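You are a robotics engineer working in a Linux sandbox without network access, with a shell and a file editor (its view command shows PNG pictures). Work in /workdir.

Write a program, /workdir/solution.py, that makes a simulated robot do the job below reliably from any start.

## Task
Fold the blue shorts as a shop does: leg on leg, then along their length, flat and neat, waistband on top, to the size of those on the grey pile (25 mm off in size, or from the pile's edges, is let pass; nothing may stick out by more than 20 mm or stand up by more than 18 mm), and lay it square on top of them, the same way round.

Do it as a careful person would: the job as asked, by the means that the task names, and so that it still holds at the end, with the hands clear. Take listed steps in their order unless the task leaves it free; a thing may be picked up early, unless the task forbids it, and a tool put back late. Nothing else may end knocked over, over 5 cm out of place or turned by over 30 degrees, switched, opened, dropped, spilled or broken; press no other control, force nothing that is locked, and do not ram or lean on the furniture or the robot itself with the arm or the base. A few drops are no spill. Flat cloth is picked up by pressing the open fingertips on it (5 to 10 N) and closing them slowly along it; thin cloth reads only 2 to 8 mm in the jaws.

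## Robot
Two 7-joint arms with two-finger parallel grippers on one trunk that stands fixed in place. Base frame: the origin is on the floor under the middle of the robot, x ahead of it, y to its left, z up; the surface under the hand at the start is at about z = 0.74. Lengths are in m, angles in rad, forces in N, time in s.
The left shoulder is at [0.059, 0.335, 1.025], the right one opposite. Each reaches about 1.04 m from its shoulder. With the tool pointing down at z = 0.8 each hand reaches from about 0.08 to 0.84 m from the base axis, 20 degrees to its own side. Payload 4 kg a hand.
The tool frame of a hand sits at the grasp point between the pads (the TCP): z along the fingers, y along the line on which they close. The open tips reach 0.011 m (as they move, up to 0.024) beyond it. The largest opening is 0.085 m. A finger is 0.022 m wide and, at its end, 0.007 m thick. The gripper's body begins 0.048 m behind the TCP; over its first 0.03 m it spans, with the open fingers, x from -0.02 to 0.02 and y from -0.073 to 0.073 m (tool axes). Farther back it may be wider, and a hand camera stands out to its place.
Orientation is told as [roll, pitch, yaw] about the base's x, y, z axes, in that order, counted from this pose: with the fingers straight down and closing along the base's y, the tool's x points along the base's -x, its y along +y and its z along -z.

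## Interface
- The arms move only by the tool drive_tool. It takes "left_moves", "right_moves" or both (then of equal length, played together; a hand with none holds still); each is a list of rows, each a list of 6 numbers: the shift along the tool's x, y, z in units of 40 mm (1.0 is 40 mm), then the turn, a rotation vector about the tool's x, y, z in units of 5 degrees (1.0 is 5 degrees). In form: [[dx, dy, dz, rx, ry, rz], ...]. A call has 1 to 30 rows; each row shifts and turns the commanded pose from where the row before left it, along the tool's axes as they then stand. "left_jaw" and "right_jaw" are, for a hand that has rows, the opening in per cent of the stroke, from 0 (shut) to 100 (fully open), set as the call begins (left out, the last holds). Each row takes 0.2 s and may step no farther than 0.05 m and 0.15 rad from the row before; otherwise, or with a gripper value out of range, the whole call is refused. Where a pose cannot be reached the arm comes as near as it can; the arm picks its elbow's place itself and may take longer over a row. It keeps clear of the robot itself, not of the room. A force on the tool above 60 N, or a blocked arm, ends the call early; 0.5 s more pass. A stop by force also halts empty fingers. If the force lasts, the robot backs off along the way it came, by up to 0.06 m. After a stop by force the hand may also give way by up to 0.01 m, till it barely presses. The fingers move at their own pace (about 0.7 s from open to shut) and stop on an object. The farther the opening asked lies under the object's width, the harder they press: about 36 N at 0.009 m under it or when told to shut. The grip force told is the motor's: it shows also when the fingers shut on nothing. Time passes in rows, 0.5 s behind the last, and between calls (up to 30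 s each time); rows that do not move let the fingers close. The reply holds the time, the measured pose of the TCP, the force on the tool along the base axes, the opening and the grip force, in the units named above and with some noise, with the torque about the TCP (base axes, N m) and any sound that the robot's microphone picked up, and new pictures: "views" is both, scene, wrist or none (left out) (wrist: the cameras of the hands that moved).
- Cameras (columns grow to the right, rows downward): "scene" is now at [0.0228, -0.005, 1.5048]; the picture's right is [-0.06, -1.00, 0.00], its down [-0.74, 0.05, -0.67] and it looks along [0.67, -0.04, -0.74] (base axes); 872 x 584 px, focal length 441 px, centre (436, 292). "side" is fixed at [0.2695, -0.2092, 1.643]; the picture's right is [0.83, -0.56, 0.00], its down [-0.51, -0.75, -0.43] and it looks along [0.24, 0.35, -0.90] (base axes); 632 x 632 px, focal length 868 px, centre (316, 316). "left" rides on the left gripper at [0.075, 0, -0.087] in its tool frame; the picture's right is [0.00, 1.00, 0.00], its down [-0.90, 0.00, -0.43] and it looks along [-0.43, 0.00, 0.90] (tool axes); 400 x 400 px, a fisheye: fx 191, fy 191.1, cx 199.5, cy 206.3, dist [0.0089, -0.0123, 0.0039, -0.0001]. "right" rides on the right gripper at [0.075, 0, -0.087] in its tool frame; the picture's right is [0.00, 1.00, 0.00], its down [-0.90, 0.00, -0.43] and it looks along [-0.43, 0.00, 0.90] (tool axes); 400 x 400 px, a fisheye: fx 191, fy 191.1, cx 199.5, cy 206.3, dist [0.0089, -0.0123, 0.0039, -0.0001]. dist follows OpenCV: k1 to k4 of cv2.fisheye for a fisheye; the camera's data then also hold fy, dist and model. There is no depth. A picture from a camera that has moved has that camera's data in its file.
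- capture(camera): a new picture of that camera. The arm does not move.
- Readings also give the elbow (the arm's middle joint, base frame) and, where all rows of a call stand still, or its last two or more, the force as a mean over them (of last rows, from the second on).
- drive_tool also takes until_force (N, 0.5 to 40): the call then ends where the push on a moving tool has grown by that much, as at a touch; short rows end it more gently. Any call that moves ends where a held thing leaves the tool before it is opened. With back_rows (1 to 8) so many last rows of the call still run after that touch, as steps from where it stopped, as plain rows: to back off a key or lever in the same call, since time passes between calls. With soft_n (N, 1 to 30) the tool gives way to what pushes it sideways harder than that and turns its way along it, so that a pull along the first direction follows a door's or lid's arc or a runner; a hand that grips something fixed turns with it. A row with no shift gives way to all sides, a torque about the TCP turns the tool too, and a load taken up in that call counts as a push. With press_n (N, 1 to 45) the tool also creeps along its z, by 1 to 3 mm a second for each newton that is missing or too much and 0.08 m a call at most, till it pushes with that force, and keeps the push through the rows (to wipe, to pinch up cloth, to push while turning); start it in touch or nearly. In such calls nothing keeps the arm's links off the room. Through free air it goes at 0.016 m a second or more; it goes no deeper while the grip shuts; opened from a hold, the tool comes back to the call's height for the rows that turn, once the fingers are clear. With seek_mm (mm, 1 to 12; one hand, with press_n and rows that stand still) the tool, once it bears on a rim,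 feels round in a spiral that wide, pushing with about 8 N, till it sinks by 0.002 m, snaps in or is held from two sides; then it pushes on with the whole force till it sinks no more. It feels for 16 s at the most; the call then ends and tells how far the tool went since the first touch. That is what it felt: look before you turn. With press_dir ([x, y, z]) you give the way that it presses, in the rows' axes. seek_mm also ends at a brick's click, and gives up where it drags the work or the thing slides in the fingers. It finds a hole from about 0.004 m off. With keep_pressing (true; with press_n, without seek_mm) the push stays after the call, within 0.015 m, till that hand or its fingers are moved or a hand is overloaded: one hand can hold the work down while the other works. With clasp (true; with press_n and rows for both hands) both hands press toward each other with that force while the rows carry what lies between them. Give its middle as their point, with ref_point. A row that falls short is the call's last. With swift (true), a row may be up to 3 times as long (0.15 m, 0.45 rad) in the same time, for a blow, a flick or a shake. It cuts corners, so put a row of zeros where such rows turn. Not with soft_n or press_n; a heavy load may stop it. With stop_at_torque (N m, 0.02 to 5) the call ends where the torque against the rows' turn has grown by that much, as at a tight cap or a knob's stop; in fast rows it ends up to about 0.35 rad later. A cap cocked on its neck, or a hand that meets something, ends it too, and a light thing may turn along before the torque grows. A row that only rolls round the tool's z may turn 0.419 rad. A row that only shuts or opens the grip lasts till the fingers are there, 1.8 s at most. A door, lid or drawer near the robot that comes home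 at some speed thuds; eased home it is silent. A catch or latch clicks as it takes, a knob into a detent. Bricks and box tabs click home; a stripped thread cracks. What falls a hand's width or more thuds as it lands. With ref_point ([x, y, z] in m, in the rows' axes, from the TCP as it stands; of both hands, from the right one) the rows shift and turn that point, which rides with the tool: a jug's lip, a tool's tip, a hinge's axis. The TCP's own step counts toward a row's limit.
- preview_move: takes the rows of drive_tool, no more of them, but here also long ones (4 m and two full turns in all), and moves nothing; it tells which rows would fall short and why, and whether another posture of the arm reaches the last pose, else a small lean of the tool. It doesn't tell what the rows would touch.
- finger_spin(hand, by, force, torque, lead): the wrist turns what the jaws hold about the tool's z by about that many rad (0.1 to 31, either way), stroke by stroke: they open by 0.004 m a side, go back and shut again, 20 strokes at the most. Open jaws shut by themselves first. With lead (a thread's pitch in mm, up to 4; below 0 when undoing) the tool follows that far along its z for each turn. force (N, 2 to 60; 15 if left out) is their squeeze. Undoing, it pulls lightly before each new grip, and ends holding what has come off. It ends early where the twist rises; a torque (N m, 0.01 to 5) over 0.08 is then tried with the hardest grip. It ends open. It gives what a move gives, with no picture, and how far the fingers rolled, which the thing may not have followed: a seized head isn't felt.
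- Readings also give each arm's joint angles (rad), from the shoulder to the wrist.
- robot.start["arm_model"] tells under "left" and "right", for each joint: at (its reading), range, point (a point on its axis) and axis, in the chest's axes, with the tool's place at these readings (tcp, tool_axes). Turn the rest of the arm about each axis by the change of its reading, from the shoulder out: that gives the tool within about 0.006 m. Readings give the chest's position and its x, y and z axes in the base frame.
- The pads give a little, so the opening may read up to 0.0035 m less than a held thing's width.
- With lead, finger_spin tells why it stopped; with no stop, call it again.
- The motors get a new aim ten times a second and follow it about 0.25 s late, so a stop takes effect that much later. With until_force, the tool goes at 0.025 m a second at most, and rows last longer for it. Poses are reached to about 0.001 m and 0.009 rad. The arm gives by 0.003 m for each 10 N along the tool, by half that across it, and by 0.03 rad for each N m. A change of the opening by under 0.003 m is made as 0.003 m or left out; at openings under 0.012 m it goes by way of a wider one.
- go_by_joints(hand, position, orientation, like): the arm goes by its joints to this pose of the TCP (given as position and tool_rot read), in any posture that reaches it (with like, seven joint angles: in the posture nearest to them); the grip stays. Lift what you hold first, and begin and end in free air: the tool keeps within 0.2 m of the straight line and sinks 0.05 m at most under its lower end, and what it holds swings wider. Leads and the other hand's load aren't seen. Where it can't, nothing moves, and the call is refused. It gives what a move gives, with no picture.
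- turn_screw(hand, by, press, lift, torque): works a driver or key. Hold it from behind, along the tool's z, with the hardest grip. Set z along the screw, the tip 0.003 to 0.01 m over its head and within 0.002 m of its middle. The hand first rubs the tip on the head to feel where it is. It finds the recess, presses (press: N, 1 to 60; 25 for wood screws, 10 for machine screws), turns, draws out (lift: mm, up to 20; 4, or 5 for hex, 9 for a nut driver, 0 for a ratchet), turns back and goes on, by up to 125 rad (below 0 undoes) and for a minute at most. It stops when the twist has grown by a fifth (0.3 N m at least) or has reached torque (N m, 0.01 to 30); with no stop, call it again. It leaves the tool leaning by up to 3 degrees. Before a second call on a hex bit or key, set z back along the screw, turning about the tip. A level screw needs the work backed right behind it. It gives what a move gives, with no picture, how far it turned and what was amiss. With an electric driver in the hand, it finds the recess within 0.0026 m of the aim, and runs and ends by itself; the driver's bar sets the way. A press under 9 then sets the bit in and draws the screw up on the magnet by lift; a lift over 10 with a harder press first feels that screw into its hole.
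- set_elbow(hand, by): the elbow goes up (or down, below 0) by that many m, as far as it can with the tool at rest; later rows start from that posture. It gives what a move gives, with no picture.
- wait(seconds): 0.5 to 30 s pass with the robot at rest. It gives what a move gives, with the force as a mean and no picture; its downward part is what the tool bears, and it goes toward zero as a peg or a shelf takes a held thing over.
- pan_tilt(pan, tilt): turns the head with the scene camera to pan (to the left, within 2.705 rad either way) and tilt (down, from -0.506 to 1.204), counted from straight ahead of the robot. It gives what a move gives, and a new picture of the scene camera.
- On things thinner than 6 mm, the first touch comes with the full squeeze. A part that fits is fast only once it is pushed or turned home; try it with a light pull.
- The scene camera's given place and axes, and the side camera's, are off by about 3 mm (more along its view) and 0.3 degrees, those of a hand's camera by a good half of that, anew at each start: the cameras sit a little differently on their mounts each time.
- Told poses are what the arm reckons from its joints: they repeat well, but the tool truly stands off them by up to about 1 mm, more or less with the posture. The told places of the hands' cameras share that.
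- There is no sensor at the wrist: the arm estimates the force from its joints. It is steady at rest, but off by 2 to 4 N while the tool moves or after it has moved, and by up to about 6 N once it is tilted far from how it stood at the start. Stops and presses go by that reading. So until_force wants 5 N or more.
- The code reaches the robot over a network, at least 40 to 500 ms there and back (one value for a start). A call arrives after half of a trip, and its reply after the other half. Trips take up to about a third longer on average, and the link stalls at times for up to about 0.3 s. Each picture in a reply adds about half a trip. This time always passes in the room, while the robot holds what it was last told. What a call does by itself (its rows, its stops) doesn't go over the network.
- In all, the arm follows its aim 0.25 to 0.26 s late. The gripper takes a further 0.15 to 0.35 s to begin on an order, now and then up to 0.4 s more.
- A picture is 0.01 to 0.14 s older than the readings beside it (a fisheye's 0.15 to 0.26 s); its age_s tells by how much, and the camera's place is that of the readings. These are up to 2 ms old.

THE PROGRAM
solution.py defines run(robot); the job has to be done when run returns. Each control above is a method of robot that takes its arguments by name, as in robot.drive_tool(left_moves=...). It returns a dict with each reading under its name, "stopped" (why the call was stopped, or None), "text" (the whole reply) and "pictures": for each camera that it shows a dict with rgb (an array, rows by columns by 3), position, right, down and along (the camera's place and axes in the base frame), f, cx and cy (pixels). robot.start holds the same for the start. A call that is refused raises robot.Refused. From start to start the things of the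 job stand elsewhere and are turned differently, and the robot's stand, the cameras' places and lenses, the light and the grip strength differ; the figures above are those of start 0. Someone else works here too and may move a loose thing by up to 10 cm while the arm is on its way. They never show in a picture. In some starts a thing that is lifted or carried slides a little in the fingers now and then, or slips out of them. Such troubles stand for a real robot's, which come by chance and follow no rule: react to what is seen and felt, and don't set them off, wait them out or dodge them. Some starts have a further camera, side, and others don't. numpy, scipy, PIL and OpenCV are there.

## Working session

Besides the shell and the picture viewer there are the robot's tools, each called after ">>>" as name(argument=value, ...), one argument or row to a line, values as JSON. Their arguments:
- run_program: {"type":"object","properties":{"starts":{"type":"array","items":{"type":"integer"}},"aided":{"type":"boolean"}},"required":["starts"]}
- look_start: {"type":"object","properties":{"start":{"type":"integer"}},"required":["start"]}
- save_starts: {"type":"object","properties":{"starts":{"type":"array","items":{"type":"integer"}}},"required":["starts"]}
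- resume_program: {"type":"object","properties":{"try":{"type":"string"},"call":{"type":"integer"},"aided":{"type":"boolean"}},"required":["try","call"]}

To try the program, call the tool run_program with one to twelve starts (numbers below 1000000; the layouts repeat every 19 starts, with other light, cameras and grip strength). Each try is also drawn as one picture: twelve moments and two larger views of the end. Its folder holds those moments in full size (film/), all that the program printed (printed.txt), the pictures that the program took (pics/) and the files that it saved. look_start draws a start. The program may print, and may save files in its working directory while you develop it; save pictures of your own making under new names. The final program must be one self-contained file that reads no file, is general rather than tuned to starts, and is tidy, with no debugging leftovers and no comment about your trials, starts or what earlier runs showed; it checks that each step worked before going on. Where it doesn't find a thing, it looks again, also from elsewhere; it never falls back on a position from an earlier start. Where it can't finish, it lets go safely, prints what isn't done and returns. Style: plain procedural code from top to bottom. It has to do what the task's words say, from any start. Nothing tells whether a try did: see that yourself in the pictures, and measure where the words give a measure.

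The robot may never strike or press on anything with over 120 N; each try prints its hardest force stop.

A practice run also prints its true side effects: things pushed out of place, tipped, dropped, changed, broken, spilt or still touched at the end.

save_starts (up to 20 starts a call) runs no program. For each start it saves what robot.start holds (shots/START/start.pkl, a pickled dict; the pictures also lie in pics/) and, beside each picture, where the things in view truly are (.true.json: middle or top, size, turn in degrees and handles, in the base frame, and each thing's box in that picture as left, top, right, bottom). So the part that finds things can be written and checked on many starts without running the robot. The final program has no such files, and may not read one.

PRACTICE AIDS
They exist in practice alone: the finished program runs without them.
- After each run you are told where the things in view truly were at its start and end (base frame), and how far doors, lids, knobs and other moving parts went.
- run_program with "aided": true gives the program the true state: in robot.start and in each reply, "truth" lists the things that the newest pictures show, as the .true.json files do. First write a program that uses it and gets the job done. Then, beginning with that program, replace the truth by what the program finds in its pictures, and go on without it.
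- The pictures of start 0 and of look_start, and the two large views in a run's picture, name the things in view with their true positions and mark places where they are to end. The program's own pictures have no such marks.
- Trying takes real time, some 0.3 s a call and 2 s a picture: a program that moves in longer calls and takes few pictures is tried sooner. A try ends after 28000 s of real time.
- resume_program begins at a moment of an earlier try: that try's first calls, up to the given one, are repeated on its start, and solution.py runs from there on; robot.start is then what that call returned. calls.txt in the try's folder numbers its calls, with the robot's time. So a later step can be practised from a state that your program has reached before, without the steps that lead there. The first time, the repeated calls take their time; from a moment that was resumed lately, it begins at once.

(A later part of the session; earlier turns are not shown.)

View /workdir/dev/v2.png

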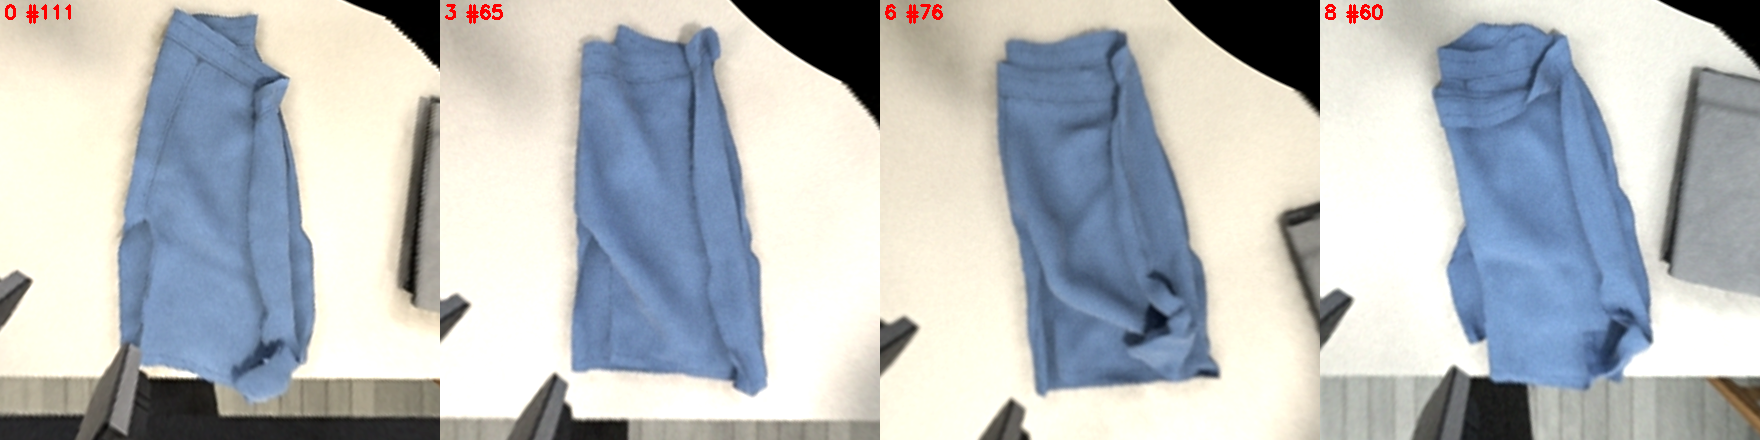

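View /workdir/dev/v.png

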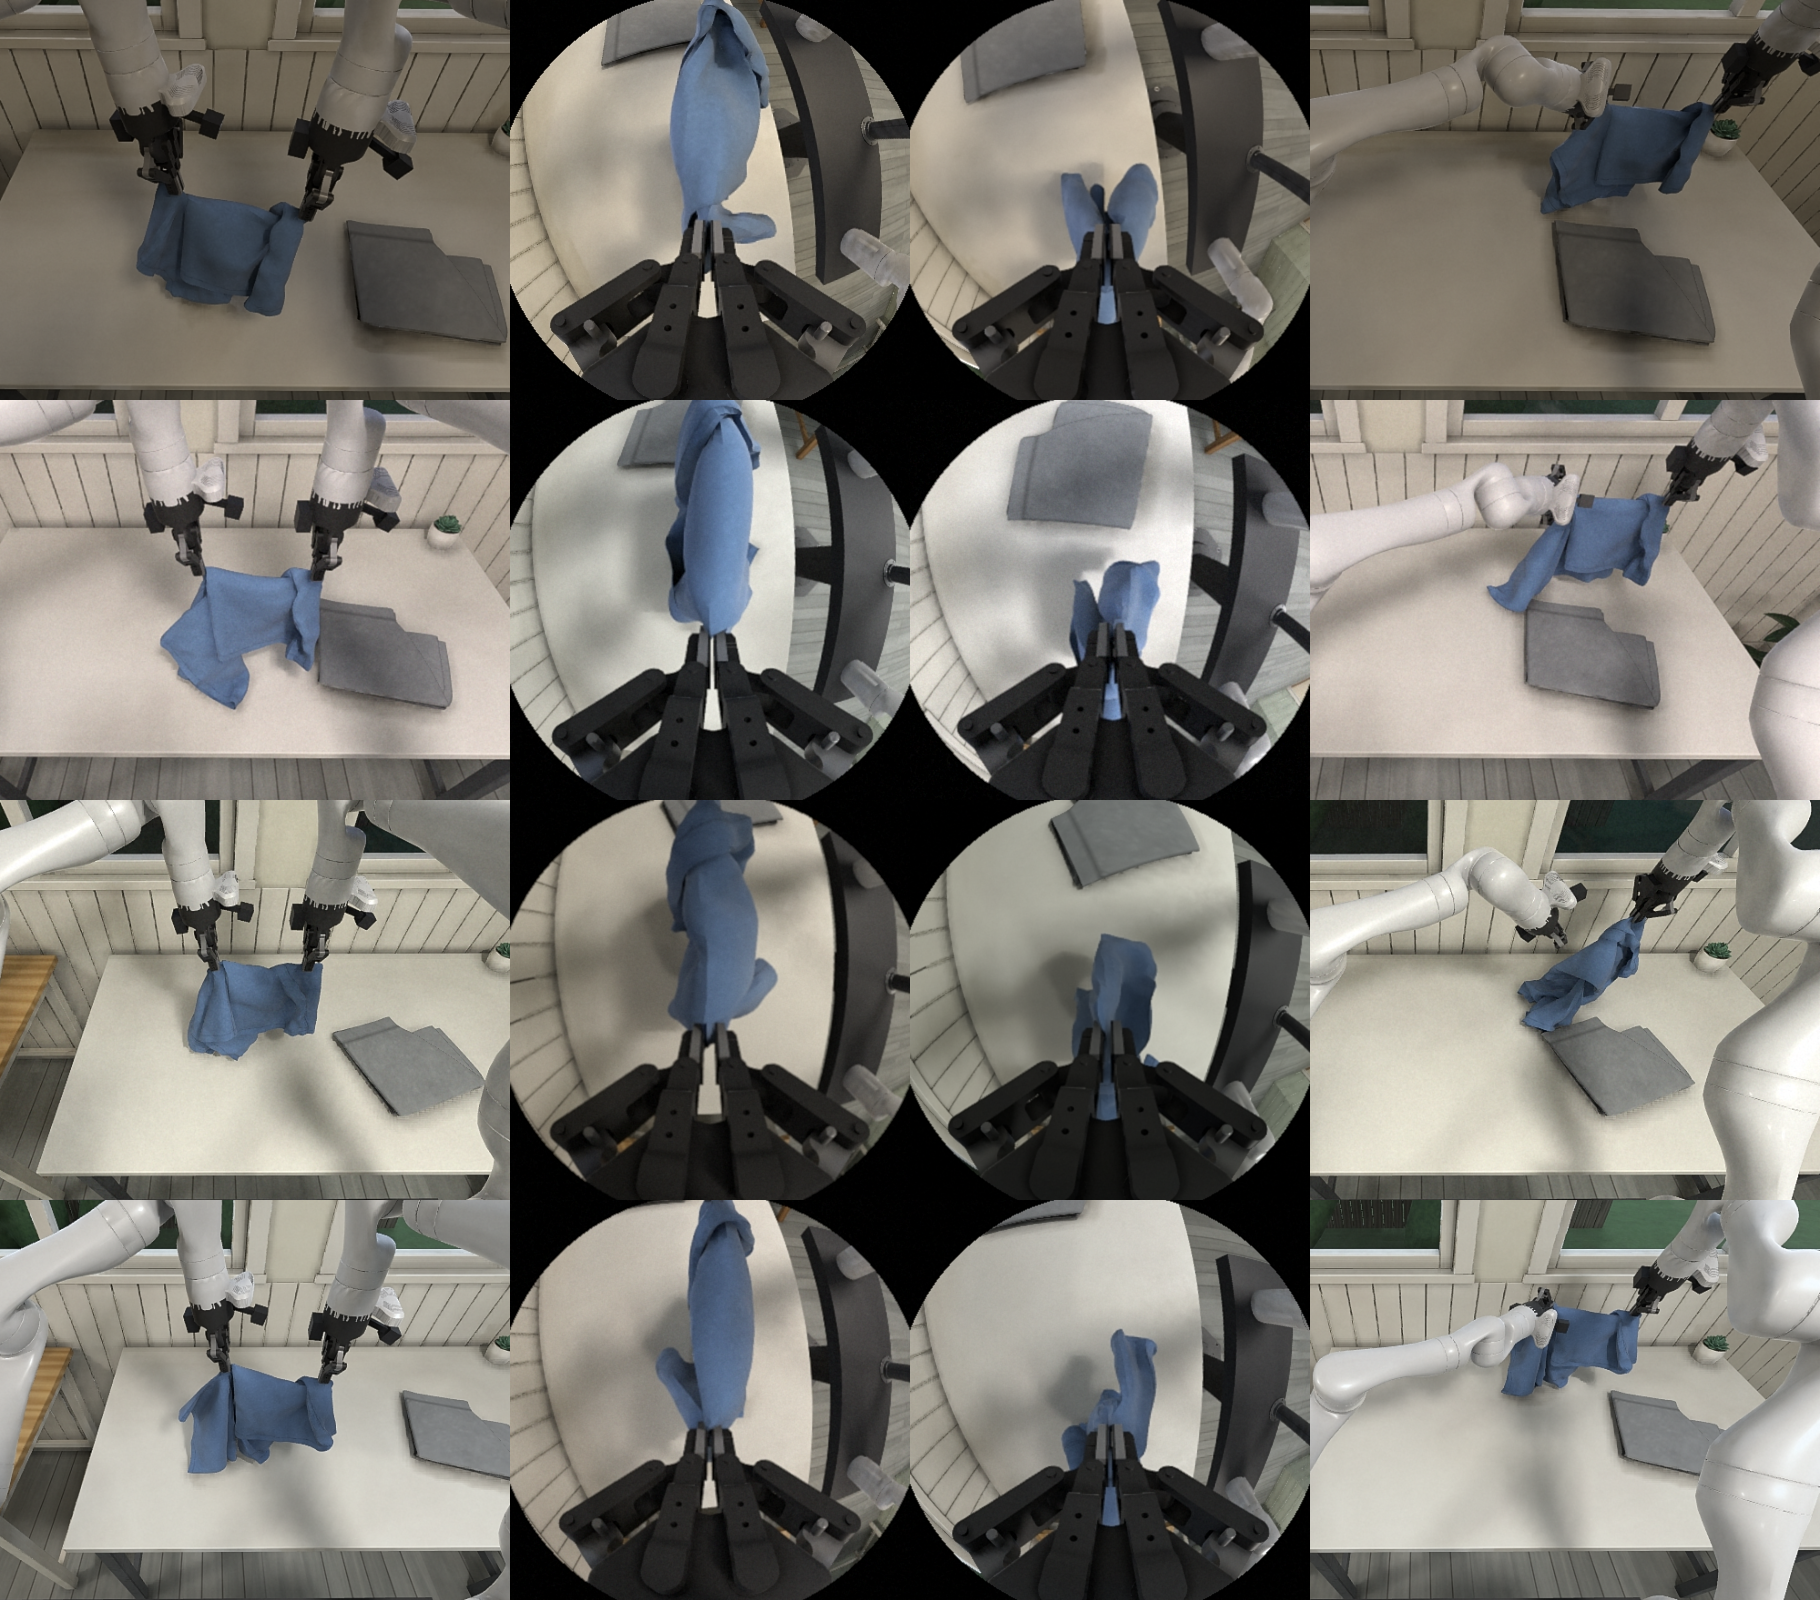

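```bash
cd /workdir; ls; ls dev runs | head -150; cat dev/dbg.py dev/p1.py
```

```text
__pycache__
dev
pics
runs
shots
solution.py
start0
dev:
base.py
cam.py
clear.py
dbg.py
dry.py
e1.py
e2.py
e3.py
e4.py
e5.py
e6.py
e_arm.py
ends.py
fake.py
lays.py
lib0.py
lib1.py
lib2.py
lib3.py
m1.png
m2.png
mont.py
motion.py
p1.py
p2.py
p3.py
stage.py
t_dry.py
t_e5.py
t_fit.py
t_pile.py
t_pile2.py
t_pile3.py
t_table.py
v.png
v2.png

runs:
002_start0
003_start0
003_start15
003_start4
003_start7
004_start0
004_start1
004_start15
004_start16
004_start18
004_start3
004_start4
004_start5
004_start6
004_start7
004_start8
004_start9
005_start0
005_start1
005_start15
005_start16
005_start18
005_start3
005_start4
005_start5
005_start6
005_start7
005_start8
005_start9
006_start6
007_start6
008_start0
008_start19
008_start38
008_start57
008_start76
008_start95
009_start0
009_start1
009_start15
009_start16
009_start18
009_start3
009_start4
009_start5
009_start6
009_start7
009_start8
009_start9
010_start0
010_start1
010_start10
010_start11
010_start12
010_start13
010_start14
010_start16
010_start17
010_start2
010_start3
010_start9
011_start0
011_start10
011_start11
011_start12
011_start13
011_start14
011_start17
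011_start3
011_start4
011_start6
011_start7
011_start9
012_start0
012_start10
012_start11
012_start12
012_start13
012_start14
012_start17
012_start3
012_start4
012_start6
012_start7
012_start9
013_start0
013_start10
013_start11
013_start13
013_start16
013_start18
013_start3
013_start4
013_start6
013_start7
013_start8
013_start9
import os, time
T0 = time.time()

def say(*a):
    with open('log.txt', 'a') as f:
        print('[%d|%5.1f|%4.0f]' % (STATE.get('n', 0), STATE.get('t', 0), time.time() - T0), *[np.round(np.asarray(x, float), 3).tolist() if isinstance(x, (np.ndarray, float, np.floating)) else x for x in a], file=f)

def log_reply(r):
    STATE['n'] = STATE.get('n', -1) + 1
    if r.get('pictures'):
        say('PIC')
        for o in r.get('truth') or []:
            if 'blue' in o['name']: STATE['T'] = o; say('   TRUTH', o['top_z'], o['lies_open'], o['own_corners'], o['neck'], o['corners'])
            if 'grey' in o['name'] and o['centre'][2] > 0.756: STATE['P'] = np.array([*o['centre'][:2], np.radians(o['yaw'] + 90)])

def log_drive(r, poses, kw):
    say('  drive', len(list(poses.values())[0]), ' '.join('%s=%s' % (k[:7], v if isinstance(v, (str, bool, list)) else round(v)) for k, v in kw.items()), r['stopped'] or '', *[(h[0], np.round(AIM[h], 3).tolist(), r[h + '_force'], r[h + '_gripper_width'], np.round(r[h + '_joint angles'], 1)[[0, 2, 6]].tolist()) for h in poses])
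    for l in r['text'].split('\n'):
        if 'reach' in l or 'sound' in l or 'clear' in l or 'short by' in l: say('     !', l)

class Done(Exception):
    pass

def start_number():
    return int(os.getcwd().split('start')[-1])
V = {}
import cv2
import numpy as np
from scipy.ndimage import map_coordinates
from scipy.optimize import minimize
from scipy.spatial.transform import Rotation as Rot

HANDS = ('left', 'right')
SIDE = {'left': 1., 'right': -1.}
SHOULDER = {'left': np.array([0.059, 0.335, 1.025]), 'right': np.array([0.059, -0.335, 1.025])}
HEAD = np.array([0.02, 0., 1.5])
DOWN = np.diag([1., -1., -1.])
TABLE_Z = 0.74
PILE_Z = TABLE_Z + 0.032

# Outlines run clockwise. The shorts' frame: origin in the middle of the waistband, legs along -x.
MIRROR = np.array([1, -1])
SEAM = np.array([(0, .178), (-.04, .18), (-.10, .212), (-.18, .245), (-.27, .272), (-.425, .305)])
INSEAM = np.array([(-.455, .052), (-.31, .027), (-.282, .016), (-.27, 0)])
HIPS = np.vstack([SEAM[4::-1], SEAM[:5] * MIRROR])
FLAT = np.vstack([SEAM * MIRROR, INSEAM * MIRROR, INSEAM[-2::-1], SEAM[::-1], SEAM[:1] * MIRROR])
HALF = np.vstack([[(0, 0)], SEAM * MIRROR, INSEAM * MIRROR, [(0, 0)]])
# Folded shorts about their middle: waistband at +x, the fold across the legs at -x, the seat at +y.
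FOLDED = np.array([(.136, .155), (.131, -.045), (.086, -.047), (.064, -.06), (.062, -.136), (.046, -.153),
                   (-.10, -.139), (-.136, -.123), (-.135, .156), (.136, .155)])

# Pictures are mapped onto this grid, a view from straight above.
CELL = 0.002
GX, GY = np.meshgrid(np.arange(1.3, 0.0, -CELL), np.arange(1.0, -1.1, -CELL), indexing='ij')
GRID = np.stack([GX, GY], -1)

STATE = {}      # the newest readings
AIM = {}        # each hand's commanded pose: x, y, z, lean toward x, lean toward y, yaw
HELD = set()    # the hands that hold cloth
ROOM = {}       # the table's and the pile's places


class Lost(Exception):
    """A step did not work."""


# ---------------------------------------------------------------- plane geometry

def unit(v):
    v = np.asarray(v, float)
    return v / (np.linalg.norm(v, axis=-1, keepdims=True) + 1e-12)


def heading(a):
    return np.stack([np.cos(a), np.sin(a)], -1)


def angle(v):
    return np.arctan2(v[..., 1], v[..., 0])


def wrap(a):
    return (a + np.pi) % (2 * np.pi) - np.pi


def turned(P, a):
    return np.asarray(P) @ np.array([heading(a), heading(a + np.pi / 2)])


def placed(P, pose):
    return turned(P, pose[2]) + pose[:2]


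def local(P, pose):
    return turned(np.asarray(P) - pose[:2], -pose[2])


def on_table(u, v):
    """The point u away from the robot and v to its left, along the table's edges."""
    return turned([u, v], ROOM['turn'])


def extreme(P, direction):
    s = P @ heading(direction)
    return P[s > s.max() - 0.004].mean(0)


def outward(P, p):
    """The direction in which the tip p of the point set P points."""
    return angle(p - P[np.linalg.norm(P - p, axis=1) < 0.05].mean(0))


def inside(outline, p):
    """How far p lies inside the outline; below zero outside."""
    return cv2.pointPolygonTest(outline.astype(np.float32), (float(p[0]), float(p[1])), True)


def floor(p):
    """The height of what bears the cloth at p."""
    return PILE_Z if inside(FOLDED, local(p[:2], ROOM['pile'])) > -0.025 else TABLE_Z


# ---------------------------------------------------------------- seeing

def project(c, P):
    d = np.asarray(P, float) - c['position']
    x, y, z = d @ c['right'], d @ c['down'], d @ c['along']
    if c.get('model') == 'fisheye':
        r = np.hypot(x, y) + 1e-12
        t, k = np.arctan2(r, z), c['dist']
        s = t * (1 + k[0] * t ** 2 + k[1] * t ** 4 + k[2] * t ** 6 + k[3] * t ** 8) / r
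        return np.stack([c['cx'] + c['f'] * x * s, c['cy'] + c['fy'] * y * s], -1)
    z = np.maximum(z, 1e-6)
    return np.stack([c['cx'] + c['f'] * x / z, c['cy'] + c['f'] * y / z], -1)


def from_above(c, z, image=None, border=0):
    px = project(c, np.dstack([GRID, np.full_like(GX, z)])).astype(np.float32)
    return cv2.remap(c['rgb'] if image is None else image, px[..., 0], px[..., 1], cv2.INTER_LINEAR, borderValue=border)


def sample(image, P):
    return map_coordinates(image, [(GX[0, 0] - P[..., 0]) / CELL, (GY[0, 0] - P[..., 1]) / CELL], order=1, mode='nearest')


def area(mask):
    return mask.sum() * CELL ** 2


def blue(rgb):
    f = cv2.GaussianBlur(rgb, (0, 0), 0.8).astype(np.float32)
    return ((f[..., 2] - f[..., 0]) / (f[..., 2] + f[..., 0] + 12) > 0.13) & (f[..., 2] > f[..., 1])


def shorts_mask(c, z=TABLE_Z + 0.006):
    m = cv2.morphologyEx(blue(from_above(c, z)).astype(np.uint8), cv2.MORPH_OPEN, np.ones((3, 3), np.uint8))
    n, labels, stats, _ = cv2.connectedComponentsWithStats(m)
    return labels == 1 + np.argmax(stats[1:, 4]) if n > 1 else m > 0


def edge_points(outline):
    """Points along an outline, and their outward normals."""
    P, N = [], []
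    for a, b in zip(outline[:-1], outline[1:]):
        n = max(1, round(np.linalg.norm(b - a) / 0.01))
        P += [a + (b - a) * (i + 0.5) / n for i in range(n)]
        N += [turned(unit(b - a), np.pi / 2)] * n
    return np.array(P), np.array(N)


def fit(image, outline, around, span, reach=0.015):
    """The pose at which the image is brightest inside the outline and darkest outside, and that contrast."""
    P, N = edge_points(outline)
    mid = P.mean(0)
    image = image.astype(np.float32)
    coarse = cv2.GaussianBlur(image, (0, 0), 3)[::4, ::4]
    best = (-np.inf,)
    for a in around + np.radians(np.arange(-span, span + 1, 5)):
        kernel = np.zeros((121, 121), np.float32)
        for sign in (1, -1):
            i, j = np.round(60 - turned(P - mid - sign * reach * N, a) / (4 * CELL)).astype(int).T
            np.add.at(kernel, (i, j), sign / len(P))
        match = cv2.filter2D(coarse, -1, kernel, borderType=cv2.BORDER_REPLICATE)
        i, j = np.unravel_index(match.argmax(), match.shape)
        best = max(best, (match[i, j], *GRID[4 * i, 4 * j], a))
    soft = cv2.GaussianBlur(image, (0, 0), 2)

    def contrast(x, d):
        return sample(soft, placed(P - mid - d * N, x)) - sample(soft, placed(P - mid + d * N, x))

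    simplex = best[1:] + np.vstack([np.zeros(3), np.diag([.008, .008, .04])])
    x = minimize(lambda x: -np.mean([contrast(x, k * reach) for k in (.25, .6, 1)]), simplex[0], method='Nelder-Mead',
                 options={'initial_simplex': simplex, 'xatol': 3e-4}).x
    return np.array([*placed(-mid, x), x[2]]), contrast(x, max(reach, 0.008))


def find_table(c, heap):
    """The table's turn, and where its near and its left edge lie."""
    grey = np.log(cv2.GaussianBlur(c['rgb'].astype(np.float32).mean(2), (0, 0), 1.2) + 8)
    edges = np.hypot(cv2.Sobel(grey, cv2.CV_32F, 1, 0), cv2.Sobel(grey, cv2.CV_32F, 0, 1)) / 8
    edges, grey = from_above(c, TABLE_Z, edges, 1.), from_above(c, TABLE_Z, grey)
    ring = abs(np.linalg.norm(GRID - heap, axis=2) - 0.2) < 0.04
    plain = (edges < 0.018) & (grey > np.percentile(grey[ring], 70) - 0.55)
    n, labels = cv2.connectedComponents(cv2.morphologyEx(plain.astype(np.uint8), cv2.MORPH_OPEN, np.ones((7, 7), np.uint8)), connectivity=4)
    top = labels == 1 + np.argmax(np.bincount(labels[ring], minlength=n)[1:])
    soft = cv2.GaussianBlur(top.astype(np.float32), (0, 0), 3)
    rim = top & ~cv2.erode(top.astype(np.uint8), np.ones((3, 3), np.uint8)).astype(bool)
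    P, N = GRID[rim], -unit(np.dstack([cv2.Sobel(soft, cv2.CV_32F, 0, 1), cv2.Sobel(soft, cv2.CV_32F, 1, 0)])[rim])

    def line(inward, least):
        n = heading(inward)
        votes, at = np.histogram((P - heap)[N @ n > 0.9] @ n, np.arange(-1.2, -least, 0.004))
        votes = np.convolve(votes, [1, 2, 1], 'same')
        return votes.max(), at[votes.argmax()] + 0.002 + heap @ n

    turn = max(np.radians(np.arange(-70, 70, 0.5)), key=lambda a: line(a, 0.1)[0])
    return {'turn': turn, 'near': line(turn, 0.1)[1], 'left': -line(turn - np.pi / 2, 0.25)[1]}


def find_pile(c):
    """The pose of the grey pile in this picture, or None."""
    rgb = from_above(c, PILE_Z - 0.01)
    grey = np.log(rgb.astype(np.float32).mean(2) + 8)
    U = turned(GRID, -ROOM['turn'])
    seen = (abs(U[..., 0] - ROOM['near'] - 0.37) < 0.36) & (abs(U[..., 1] - ROOM['left'] + 0.75) < 0.73) & (rgb.max(2) > 0) & ~blue(rgb)
    if not seen.any():
        return None
    dark = np.median(grey[seen]) - grey
    pose, contrast = fit(np.where(seen & (dark < 1.3), np.clip(dark, -0.3, 0.8), 0), FOLDED, ROOM['turn'], 45, 0.006)
    say('pile', pose, np.percentile(contrast, 30), STATE.get('P'))
    return pose if np.percentile(contrast, 30) > 0.08 else None
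```

```bash
cd /workdir; cat dev/p2.py
```

```text
# ---------------------------------------------------------------- poses of a hand

def leaning(q):
    return Rot.from_rotvec(q[..., [4, 3, 3]] * [1, -1, 0])


def frame(q):
    """The tool's axes, as columns, at the pose or poses q."""
    return (leaning(q) * Rot.from_rotvec(q[..., 5:] * [0, 0, 1])).as_matrix() @ DOWN


def pose_of(p, R, yaw_near):
    lean = unit(R[..., :2, 2]) * np.arccos(np.clip(-R[..., 2:, 2], -1, 1))
    q = np.concatenate([p + 0 * R[..., 0], lean, 0 * lean[..., :1]], -1)
    q[..., 5] = yaw_near + wrap(angle(leaning(q).inv().apply(R[..., 0])) - yaw_near)
    return q


def measured(h, yaw_near):
    R = Rot.from_euler('xyz', STATE[h + '_tool_rot']).as_matrix() @ np.diag([-1., 1., -1.])
    return pose_of(np.array(STATE[h + '_position']), R, yaw_near)


def overhang(width):
    """How far the fingertips reach beyond the TCP at this opening."""
    return 0.0243 - 0.057 * (1 - np.sqrt(1 - ((width / 2 - 0.0055) / 0.057) ** 2))


def tip(h):
    return AIM[h][:3] + overhang(0.004) * frame(AIM[h])[:, 2]


def at_tip(Q):
    """Poses given for the shut fingertips, as poses of the TCP."""
    Q[:, :3] -= overhang(0.004) * frame(Q)[:, :, 2]
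    return Q


def shifted(q, dz, dxy=(0., 0.)):
    return q + np.array([*dxy, dz, 0, 0, 0])


def first_reached(h, Q):
    """The first of these poses that the arm reaches with its elbow out and its wrist clear of the body, or None."""
    z = frame(Q)[:, :, 2]
    wrist = Q[:, :3] - 0.31 * z
    gap = np.linalg.norm(wrist - SHOULDER[h], axis=1, keepdims=True)
    along = (wrist - SHOULDER[h]) / gap
    out = unit(np.cross([0, 0, SIDE[h]], along))
    bend = np.arccos(np.clip((0.3143 ** 2 + gap ** 2 - 0.4208 ** 2) / (2 * 0.3143 * gap), -1, 1))
    forearm = along * np.cos(bend) - (0.66 * SIDE[h] * np.cross(along, out) + 0.75 * out) * np.sin(bend)
    twist = Q[:, 5] - angle(leaning(Q).inv().apply(forearm))
    good = (0.35 < gap[:, 0]) & (gap[:, 0] < 0.70) & ((forearm * z).sum(1) > np.cos(1.92)) & (abs(twist) < 2.85)
    good &= ((wrist[:, 0] > 0.24) | (SIDE[h] * wrist[:, 1] > 0.55)) & (np.linalg.norm(wrist - HEAD, axis=1) > 0.28)
    return Q[good.argmax()] if good.any() else None


def nearest_first(a, b, wanted):
    A = np.stack(np.meshgrid(a, b), -1).reshape(-1, 2)
    return A[np.argsort(np.linalg.norm(A - wanted, axis=1))]


def hand_pose(h, p, yaw, lean=(0., 0.)):
    """The pose with the shut fingertips at p whose lean is nearest to the one given."""
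    change = nearest_first(np.arange(-33, 57) * 0.03, np.arange(-6, 7) * 0.1, (0, 0))
    lean = lean + turned(change, angle(np.array(p[:2]) - SHOULDER[h][:2]))
    q = first_reached(h, at_tip(np.hstack([np.tile(p, (len(lean), 1)), lean, np.full((len(lean), 1), yaw)])))
    if q is None:
        say('NO POSE', h, np.array(p), yaw)
        raise Lost('out of reach')
    return q


def fold_pose(h, p, along, roll, tilt):
    """A pose with the shut fingertips at p and the pads parallel to a fold across the direction `along`, or None."""
    A = nearest_first(np.arange(-0.7, 1.65, 0.05), np.arange(-0.6, 1.15, 0.05), (roll, tilt))
    R = Rot.from_euler('z', along) * Rot.from_euler('YX', -A) * Rot.from_euler('z', -np.pi / 2)
    return first_reached(h, at_tip(pose_of(np.array(p), R.as_matrix() @ DOWN, along - np.pi / 2)))


def pinch_pose(h, p, z, yaw, width, tilt=0.):
    """A pose with both open fingertips on the level z around p; the yaw gives way where the reach asks for it."""
    radial = angle(p - SHOULDER[h][:2])
    for k in np.linspace(0, 1, 11):
        y = yaw + (radial - yaw) * k
        t = np.array(sorted(np.arange(-0.6, 0.76 + 0.35 * k, 0.04), key=lambda t: abs(t - tilt)))[:, None]
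        back = overhang(width) * np.sin(t) - 0.011 * np.cos(t) * np.clip(t / 0.2, -1, 1)
        height = z + overhang(width) * np.cos(t) + 0.011 * abs(np.sin(t))
        q = first_reached(h, np.hstack([p - back * heading(y), height, t * heading(y), y + 0 * t]))
        if q is not None:
            return q
    say('NO PINCH POSE', h, np.array(p), yaw)
    raise Lost('out of reach')


def closing_along(h, p, direction):
    """The yaw that closes the fingers along this direction, with the hand's camera away from the shoulder."""
    radial = angle(p - SHOULDER[h][:2])
    return radial + wrap(2 * (direction + np.pi / 2 - radial)) / 2


def resting(h):
    return np.array([0.38, SIDE[h] * 0.57, 1.08, 0, 0, 0])


# ---------------------------------------------------------------- moving

def note(reply):
    STATE.update({k: v for k, v in reply.items() if k != 'pictures'})
    log_reply(reply)
    return reply


def row(a, b):
    A, B = frame(a), frame(b)
    return [float(v) for v in (*(A.T @ (b[:3] - a[:3]) / 0.04), *(Rot.from_matrix(A.T @ B).as_rotvec() / np.radians(5)))]


def drive(robot, poses, **options):
    """One call that takes each hand through its poses, a row each."""
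    rows = {h + '_moves': [row(a, b) for a, b in zip([AIM[h]] + qs[:-1], qs)] for h, qs in poses.items()}
    reply = note(robot.drive_tool(**rows, **options))
    STATE['short'] = False
    for h, qs in poses.items():
        now = measured(h, qs[-1][5])
        off = np.linalg.norm(now[:3] - qs[-1][:3]) > 0.01 or np.linalg.norm(row(now, qs[-1])[3:]) > 0.6
        STATE['short'] |= off and 'press_n' not in options
        AIM[h] = now if off or reply['stopped'] or 'press_n' in options else qs[-1].copy()
    log_drive(reply, poses, options)
    return reply


def move(robot, paths, speed=0.24, hold=0, **options):
    """Take the hands through their waypoints together, at one speed or at one for each stretch."""
    paths = {h: np.vstack([AIM[h], *w]) for h, w in paths.items()}
    step = 0.2 * np.asarray(speed)
    if step.max() > 0.049:
        options['swift'] = True
    D = np.array([np.diff(w, axis=0) for w in paths.values()])
    turn = np.linalg.norm(D[..., 3:5], axis=2) + abs(D[..., 5])
    s = np.cumsum([0, *(np.maximum(np.linalg.norm(D[..., :3], axis=2), turn / 3).max(0) / step + 1e-9)])
    at = np.concatenate([np.linspace(0, s[-1], max(1, int(np.ceil(s[-1] - 1e-6))) + 1)[1:], np.full(hold, s[-1])])
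    poses = {h: [np.array([np.interp(t, s, w[:, k]) for k in range(6)]) for t in at] for h, w in paths.items()}
    for i in range(0, len(at), 30):
        reply = drive(robot, {h: qs[i:i + 30] for h, qs in poses.items()}, **options)
        if reply['stopped']:
            raise Lost(reply['stopped'])
        if any(is_empty(h) for h in HELD):
            raise Lost('the cloth slipped out')
        if STATE['short']:
            break
    return reply


def path(hands, where, steps):
    return {h: [hand_pose(h, *where(h, s)) for s in steps] for h in hands}


def still(hands, rows=1):
    return {h: [AIM[h]] * rows for h in hands}


def jaws(hands, width):
    return {h + '_jaw': min(100., width / 0.00085) for h in hands}


def is_empty(h):
    return STATE[h + '_gripper_width'] < 0.0008


def set_posture(robot, h):
    note(robot.go_by_joints(hand=h, position=[float(v) for v in resting(h)[:3]], orientation=[0., 0., np.pi],
                            like=[-1.25, 0.62, -1.3, 1.4, 0.6, 1.6, 0.]))
    AIM[h] = measured(h, 0.)
    say('posture', h, AIM[h], STATE[h + '_joint angles'])


def park(robot):
    """Both hands out of the head's view, with their elbows out."""
    move(robot, {h: [shifted(AIM[h], 0.05 * (AIM[h][2] < 0.95)), resting(h)] for h in HANDS}, speed=0.45)
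    for h in HANDS:
        if STATE['short'] or not -2.1 < STATE[h + '_joint angles'][2] < -0.6:
            set_posture(robot, h)


def head_view(robot):
    return note(robot.capture(camera='scene'))['pictures']['scene']


def hand_views(robot, places, z=1.05):
    """Pictures from the hands' cameras, each from above its place."""
    poses = {}
    for h, p in places.items():
        radial = angle(p - SHOULDER[h][:2])
        poses[h] = [hand_pose(h, [*(p - 0.06 * heading(radial)), z], radial)]
    return move(robot, poses, speed=0.45, hold=1, views='wrist')['pictures']


# ---------------------------------------------------------------- handling cloth

def corner_near(mask, p, out, radius=0.07):
    P = GRID[mask]
    if not len(P):
        raise Lost('the shorts are not in view')
    d = np.linalg.norm(P - p, axis=1)
    return extreme(P[d < max(radius, d.min() + 0.03)], out)


def pinch(robot, poses, force=7):
    """From above these poses: press the open fingertips on the cloth and shut them along it."""
    move(robot, {h: [shifted(q, 0.04), shifted(q, 0.012), q] for h, q in poses.items()}, speed=[0.24, 0.2, 0.08])
    drive(robot, still(poses, 2), press_n=force)
    drive(robot, still(poses), press_n=force, **jaws(poses, 0))
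    HELD.update(h for h in poses if not is_empty(h))
    if not HELD.issuperset(poses):
        raise Lost('the fingers shut on nothing')


def hover(robot, poses, width):
    reply = move(robot, {h: [shifted(q, 0.085)] for h, q in poses.items()}, speed=0.45, hold=1, views='wrist', **jaws(poses, width))
    if STATE['short']:
        raise Lost('out of reach')
    return reply['pictures']


def pinch_corners(robot, corners, width, inset, tilt=0.):
    """corners: for each hand the corner's place, the way it points and the way the fingers are to close."""
    def poses(at):
        return {h: pinch_pose(h, at[h] - inset * heading(out), floor(at[h]) + 0.005, closing_along(h, at[h], closing), width, tilt)
                for h, (_, out, closing) in corners.items()}
    pictures = hover(robot, poses({h: c[0] for h, c in corners.items()}), width)
    at = {h: corner_near(shorts_mask(pictures[h], floor(p) + 0.006), p, out, 0.06) + 0.002 * heading(out) for h, (p, out, _) in corners.items()}
    say('pinch', *[(h, np.round(corners[h][0], 3).tolist(), np.round(at[h], 3).tolist()) for h in corners])
    if any(np.linalg.norm(at[h] - corners[h][0]) > 0.08 for h in corners):
        raise Lost('the shorts have been moved')
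    pinch(robot, poses(at))


def let_go(robot, hands, width=0.04, brush=None):
    """Open and rise; with brush, first draw each hand that way, so that it lays the pinched bit down."""
    hands = list(hands)
    HELD.difference_update(hands)
    drive(robot, still(hands), **jaws(hands, width))
    ways = {}
    for h in hands:
        q = shifted(AIM[h], 0, 0.045 * heading(brush[h])) if brush else AIM[h]
        back = -0.04 * frame(q)[:, 2]
        ways[h] = [q, shifted(q, back[2], back[:2]), shifted(q, back[2] + 0.05, back[:2])]
    move(robot, ways, speed=[0.1, 0.24, 0.24])


def tension():
    return (np.array(STATE['right_force']) - STATE['left_force']) @ unit(tip('left') - tip('right')) / 2


def hang_and_lay(robot, ends, trail, length, travel, yaws, low, widest=0, lean=0.):
    """Lift the cloth till it hangs, then sink toward `ends` so that it lies down behind the hands in the direction `trail`."""
    hands, ends = list(ends), dict(ends)
    start, yaw0 = {h: tip(h) for h in hands}, {h: AIM[h][5] for h in hands}
    yaw1 = {h: (yaw0[h] + yaws[h]) / 2 for h in hands}
    high = TABLE_Z + length + 0.04

    def hanging(h):
        return np.array([*(ends[h] + travel * heading(trail)), high])

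    def leaning_at(s):
        return lean * (0.6 - 1.6 * s) * heading(trail)

    def rising(h, s):
        return start[h] + (hanging(h) - start[h]) * [s ** 1.5, s ** 1.5, min(1, 1.15 * s)], yaw0[h] + (yaw1[h] - yaw0[h]) * s, leaning_at(0) * s

    def sinking(h, s):
        bottom = floor(ends[h]) + low
        p = [*(ends[h] + travel * (1 - s) * heading(trail)), bottom + (high - bottom) * (1 - s) ** 1.35]
        return p, yaw1[h] + (yaws[h] - yaw1[h]) * s, leaning_at(s)

    while travel > 0.6 * length and any(np.linalg.norm(hanging(h) - SHOULDER[h]) > 0.96 for h in hands):
        travel -= 0.02
    move(robot, path(hands, rising, np.linspace(0.05, 1, 9)), speed=[0.12, 0.24] + [0.33] * 7, hold=2)
    while widest and tension() < 4 and np.linalg.norm(ends['left'] - ends['right']) < widest - 0.005:
        d = ends['left'] - ends['right']
        ends = {h: ends[h] + SIDE[h] * unit(d) * min(0.03, widest - np.linalg.norm(d)) / 2 for h in hands}
        move(robot, {h: [hand_pose(h, hanging(h), yaw1[h], leaning_at(0))] for h in hands}, hold=2)
    move(robot, path(hands, sinking, np.linspace(0.1, 1, 10)), speed=[0.24] * 9 + [0.15])


def put_down(robot):
    """Bring whatever is still held down to the table, and let go."""
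    HELD.difference_update([h for h in HANDS if is_empty(h)])
    if HELD and max(AIM[h][2] for h in HELD) > TABLE_Z + 0.12:
        free = {h: [shifted(AIM[h], 0.05), resting(h)] for h in HANDS if h not in HELD}
        if free:
            move(robot, free, speed=0.45)
        shift = on_table(ROOM['lane'], ROOM['middle']) - np.mean([tip(h)[:2] for h in HELD], axis=0)
        move(robot, {h: [hand_pose(h, [*(tip(h)[:2] + shift * k), z], AIM[h][5]) for k, z in ((0.5, tip(h)[2]), (1, TABLE_Z + 0.07))] for h in HELD})
    let_go(robot, HANDS)
```

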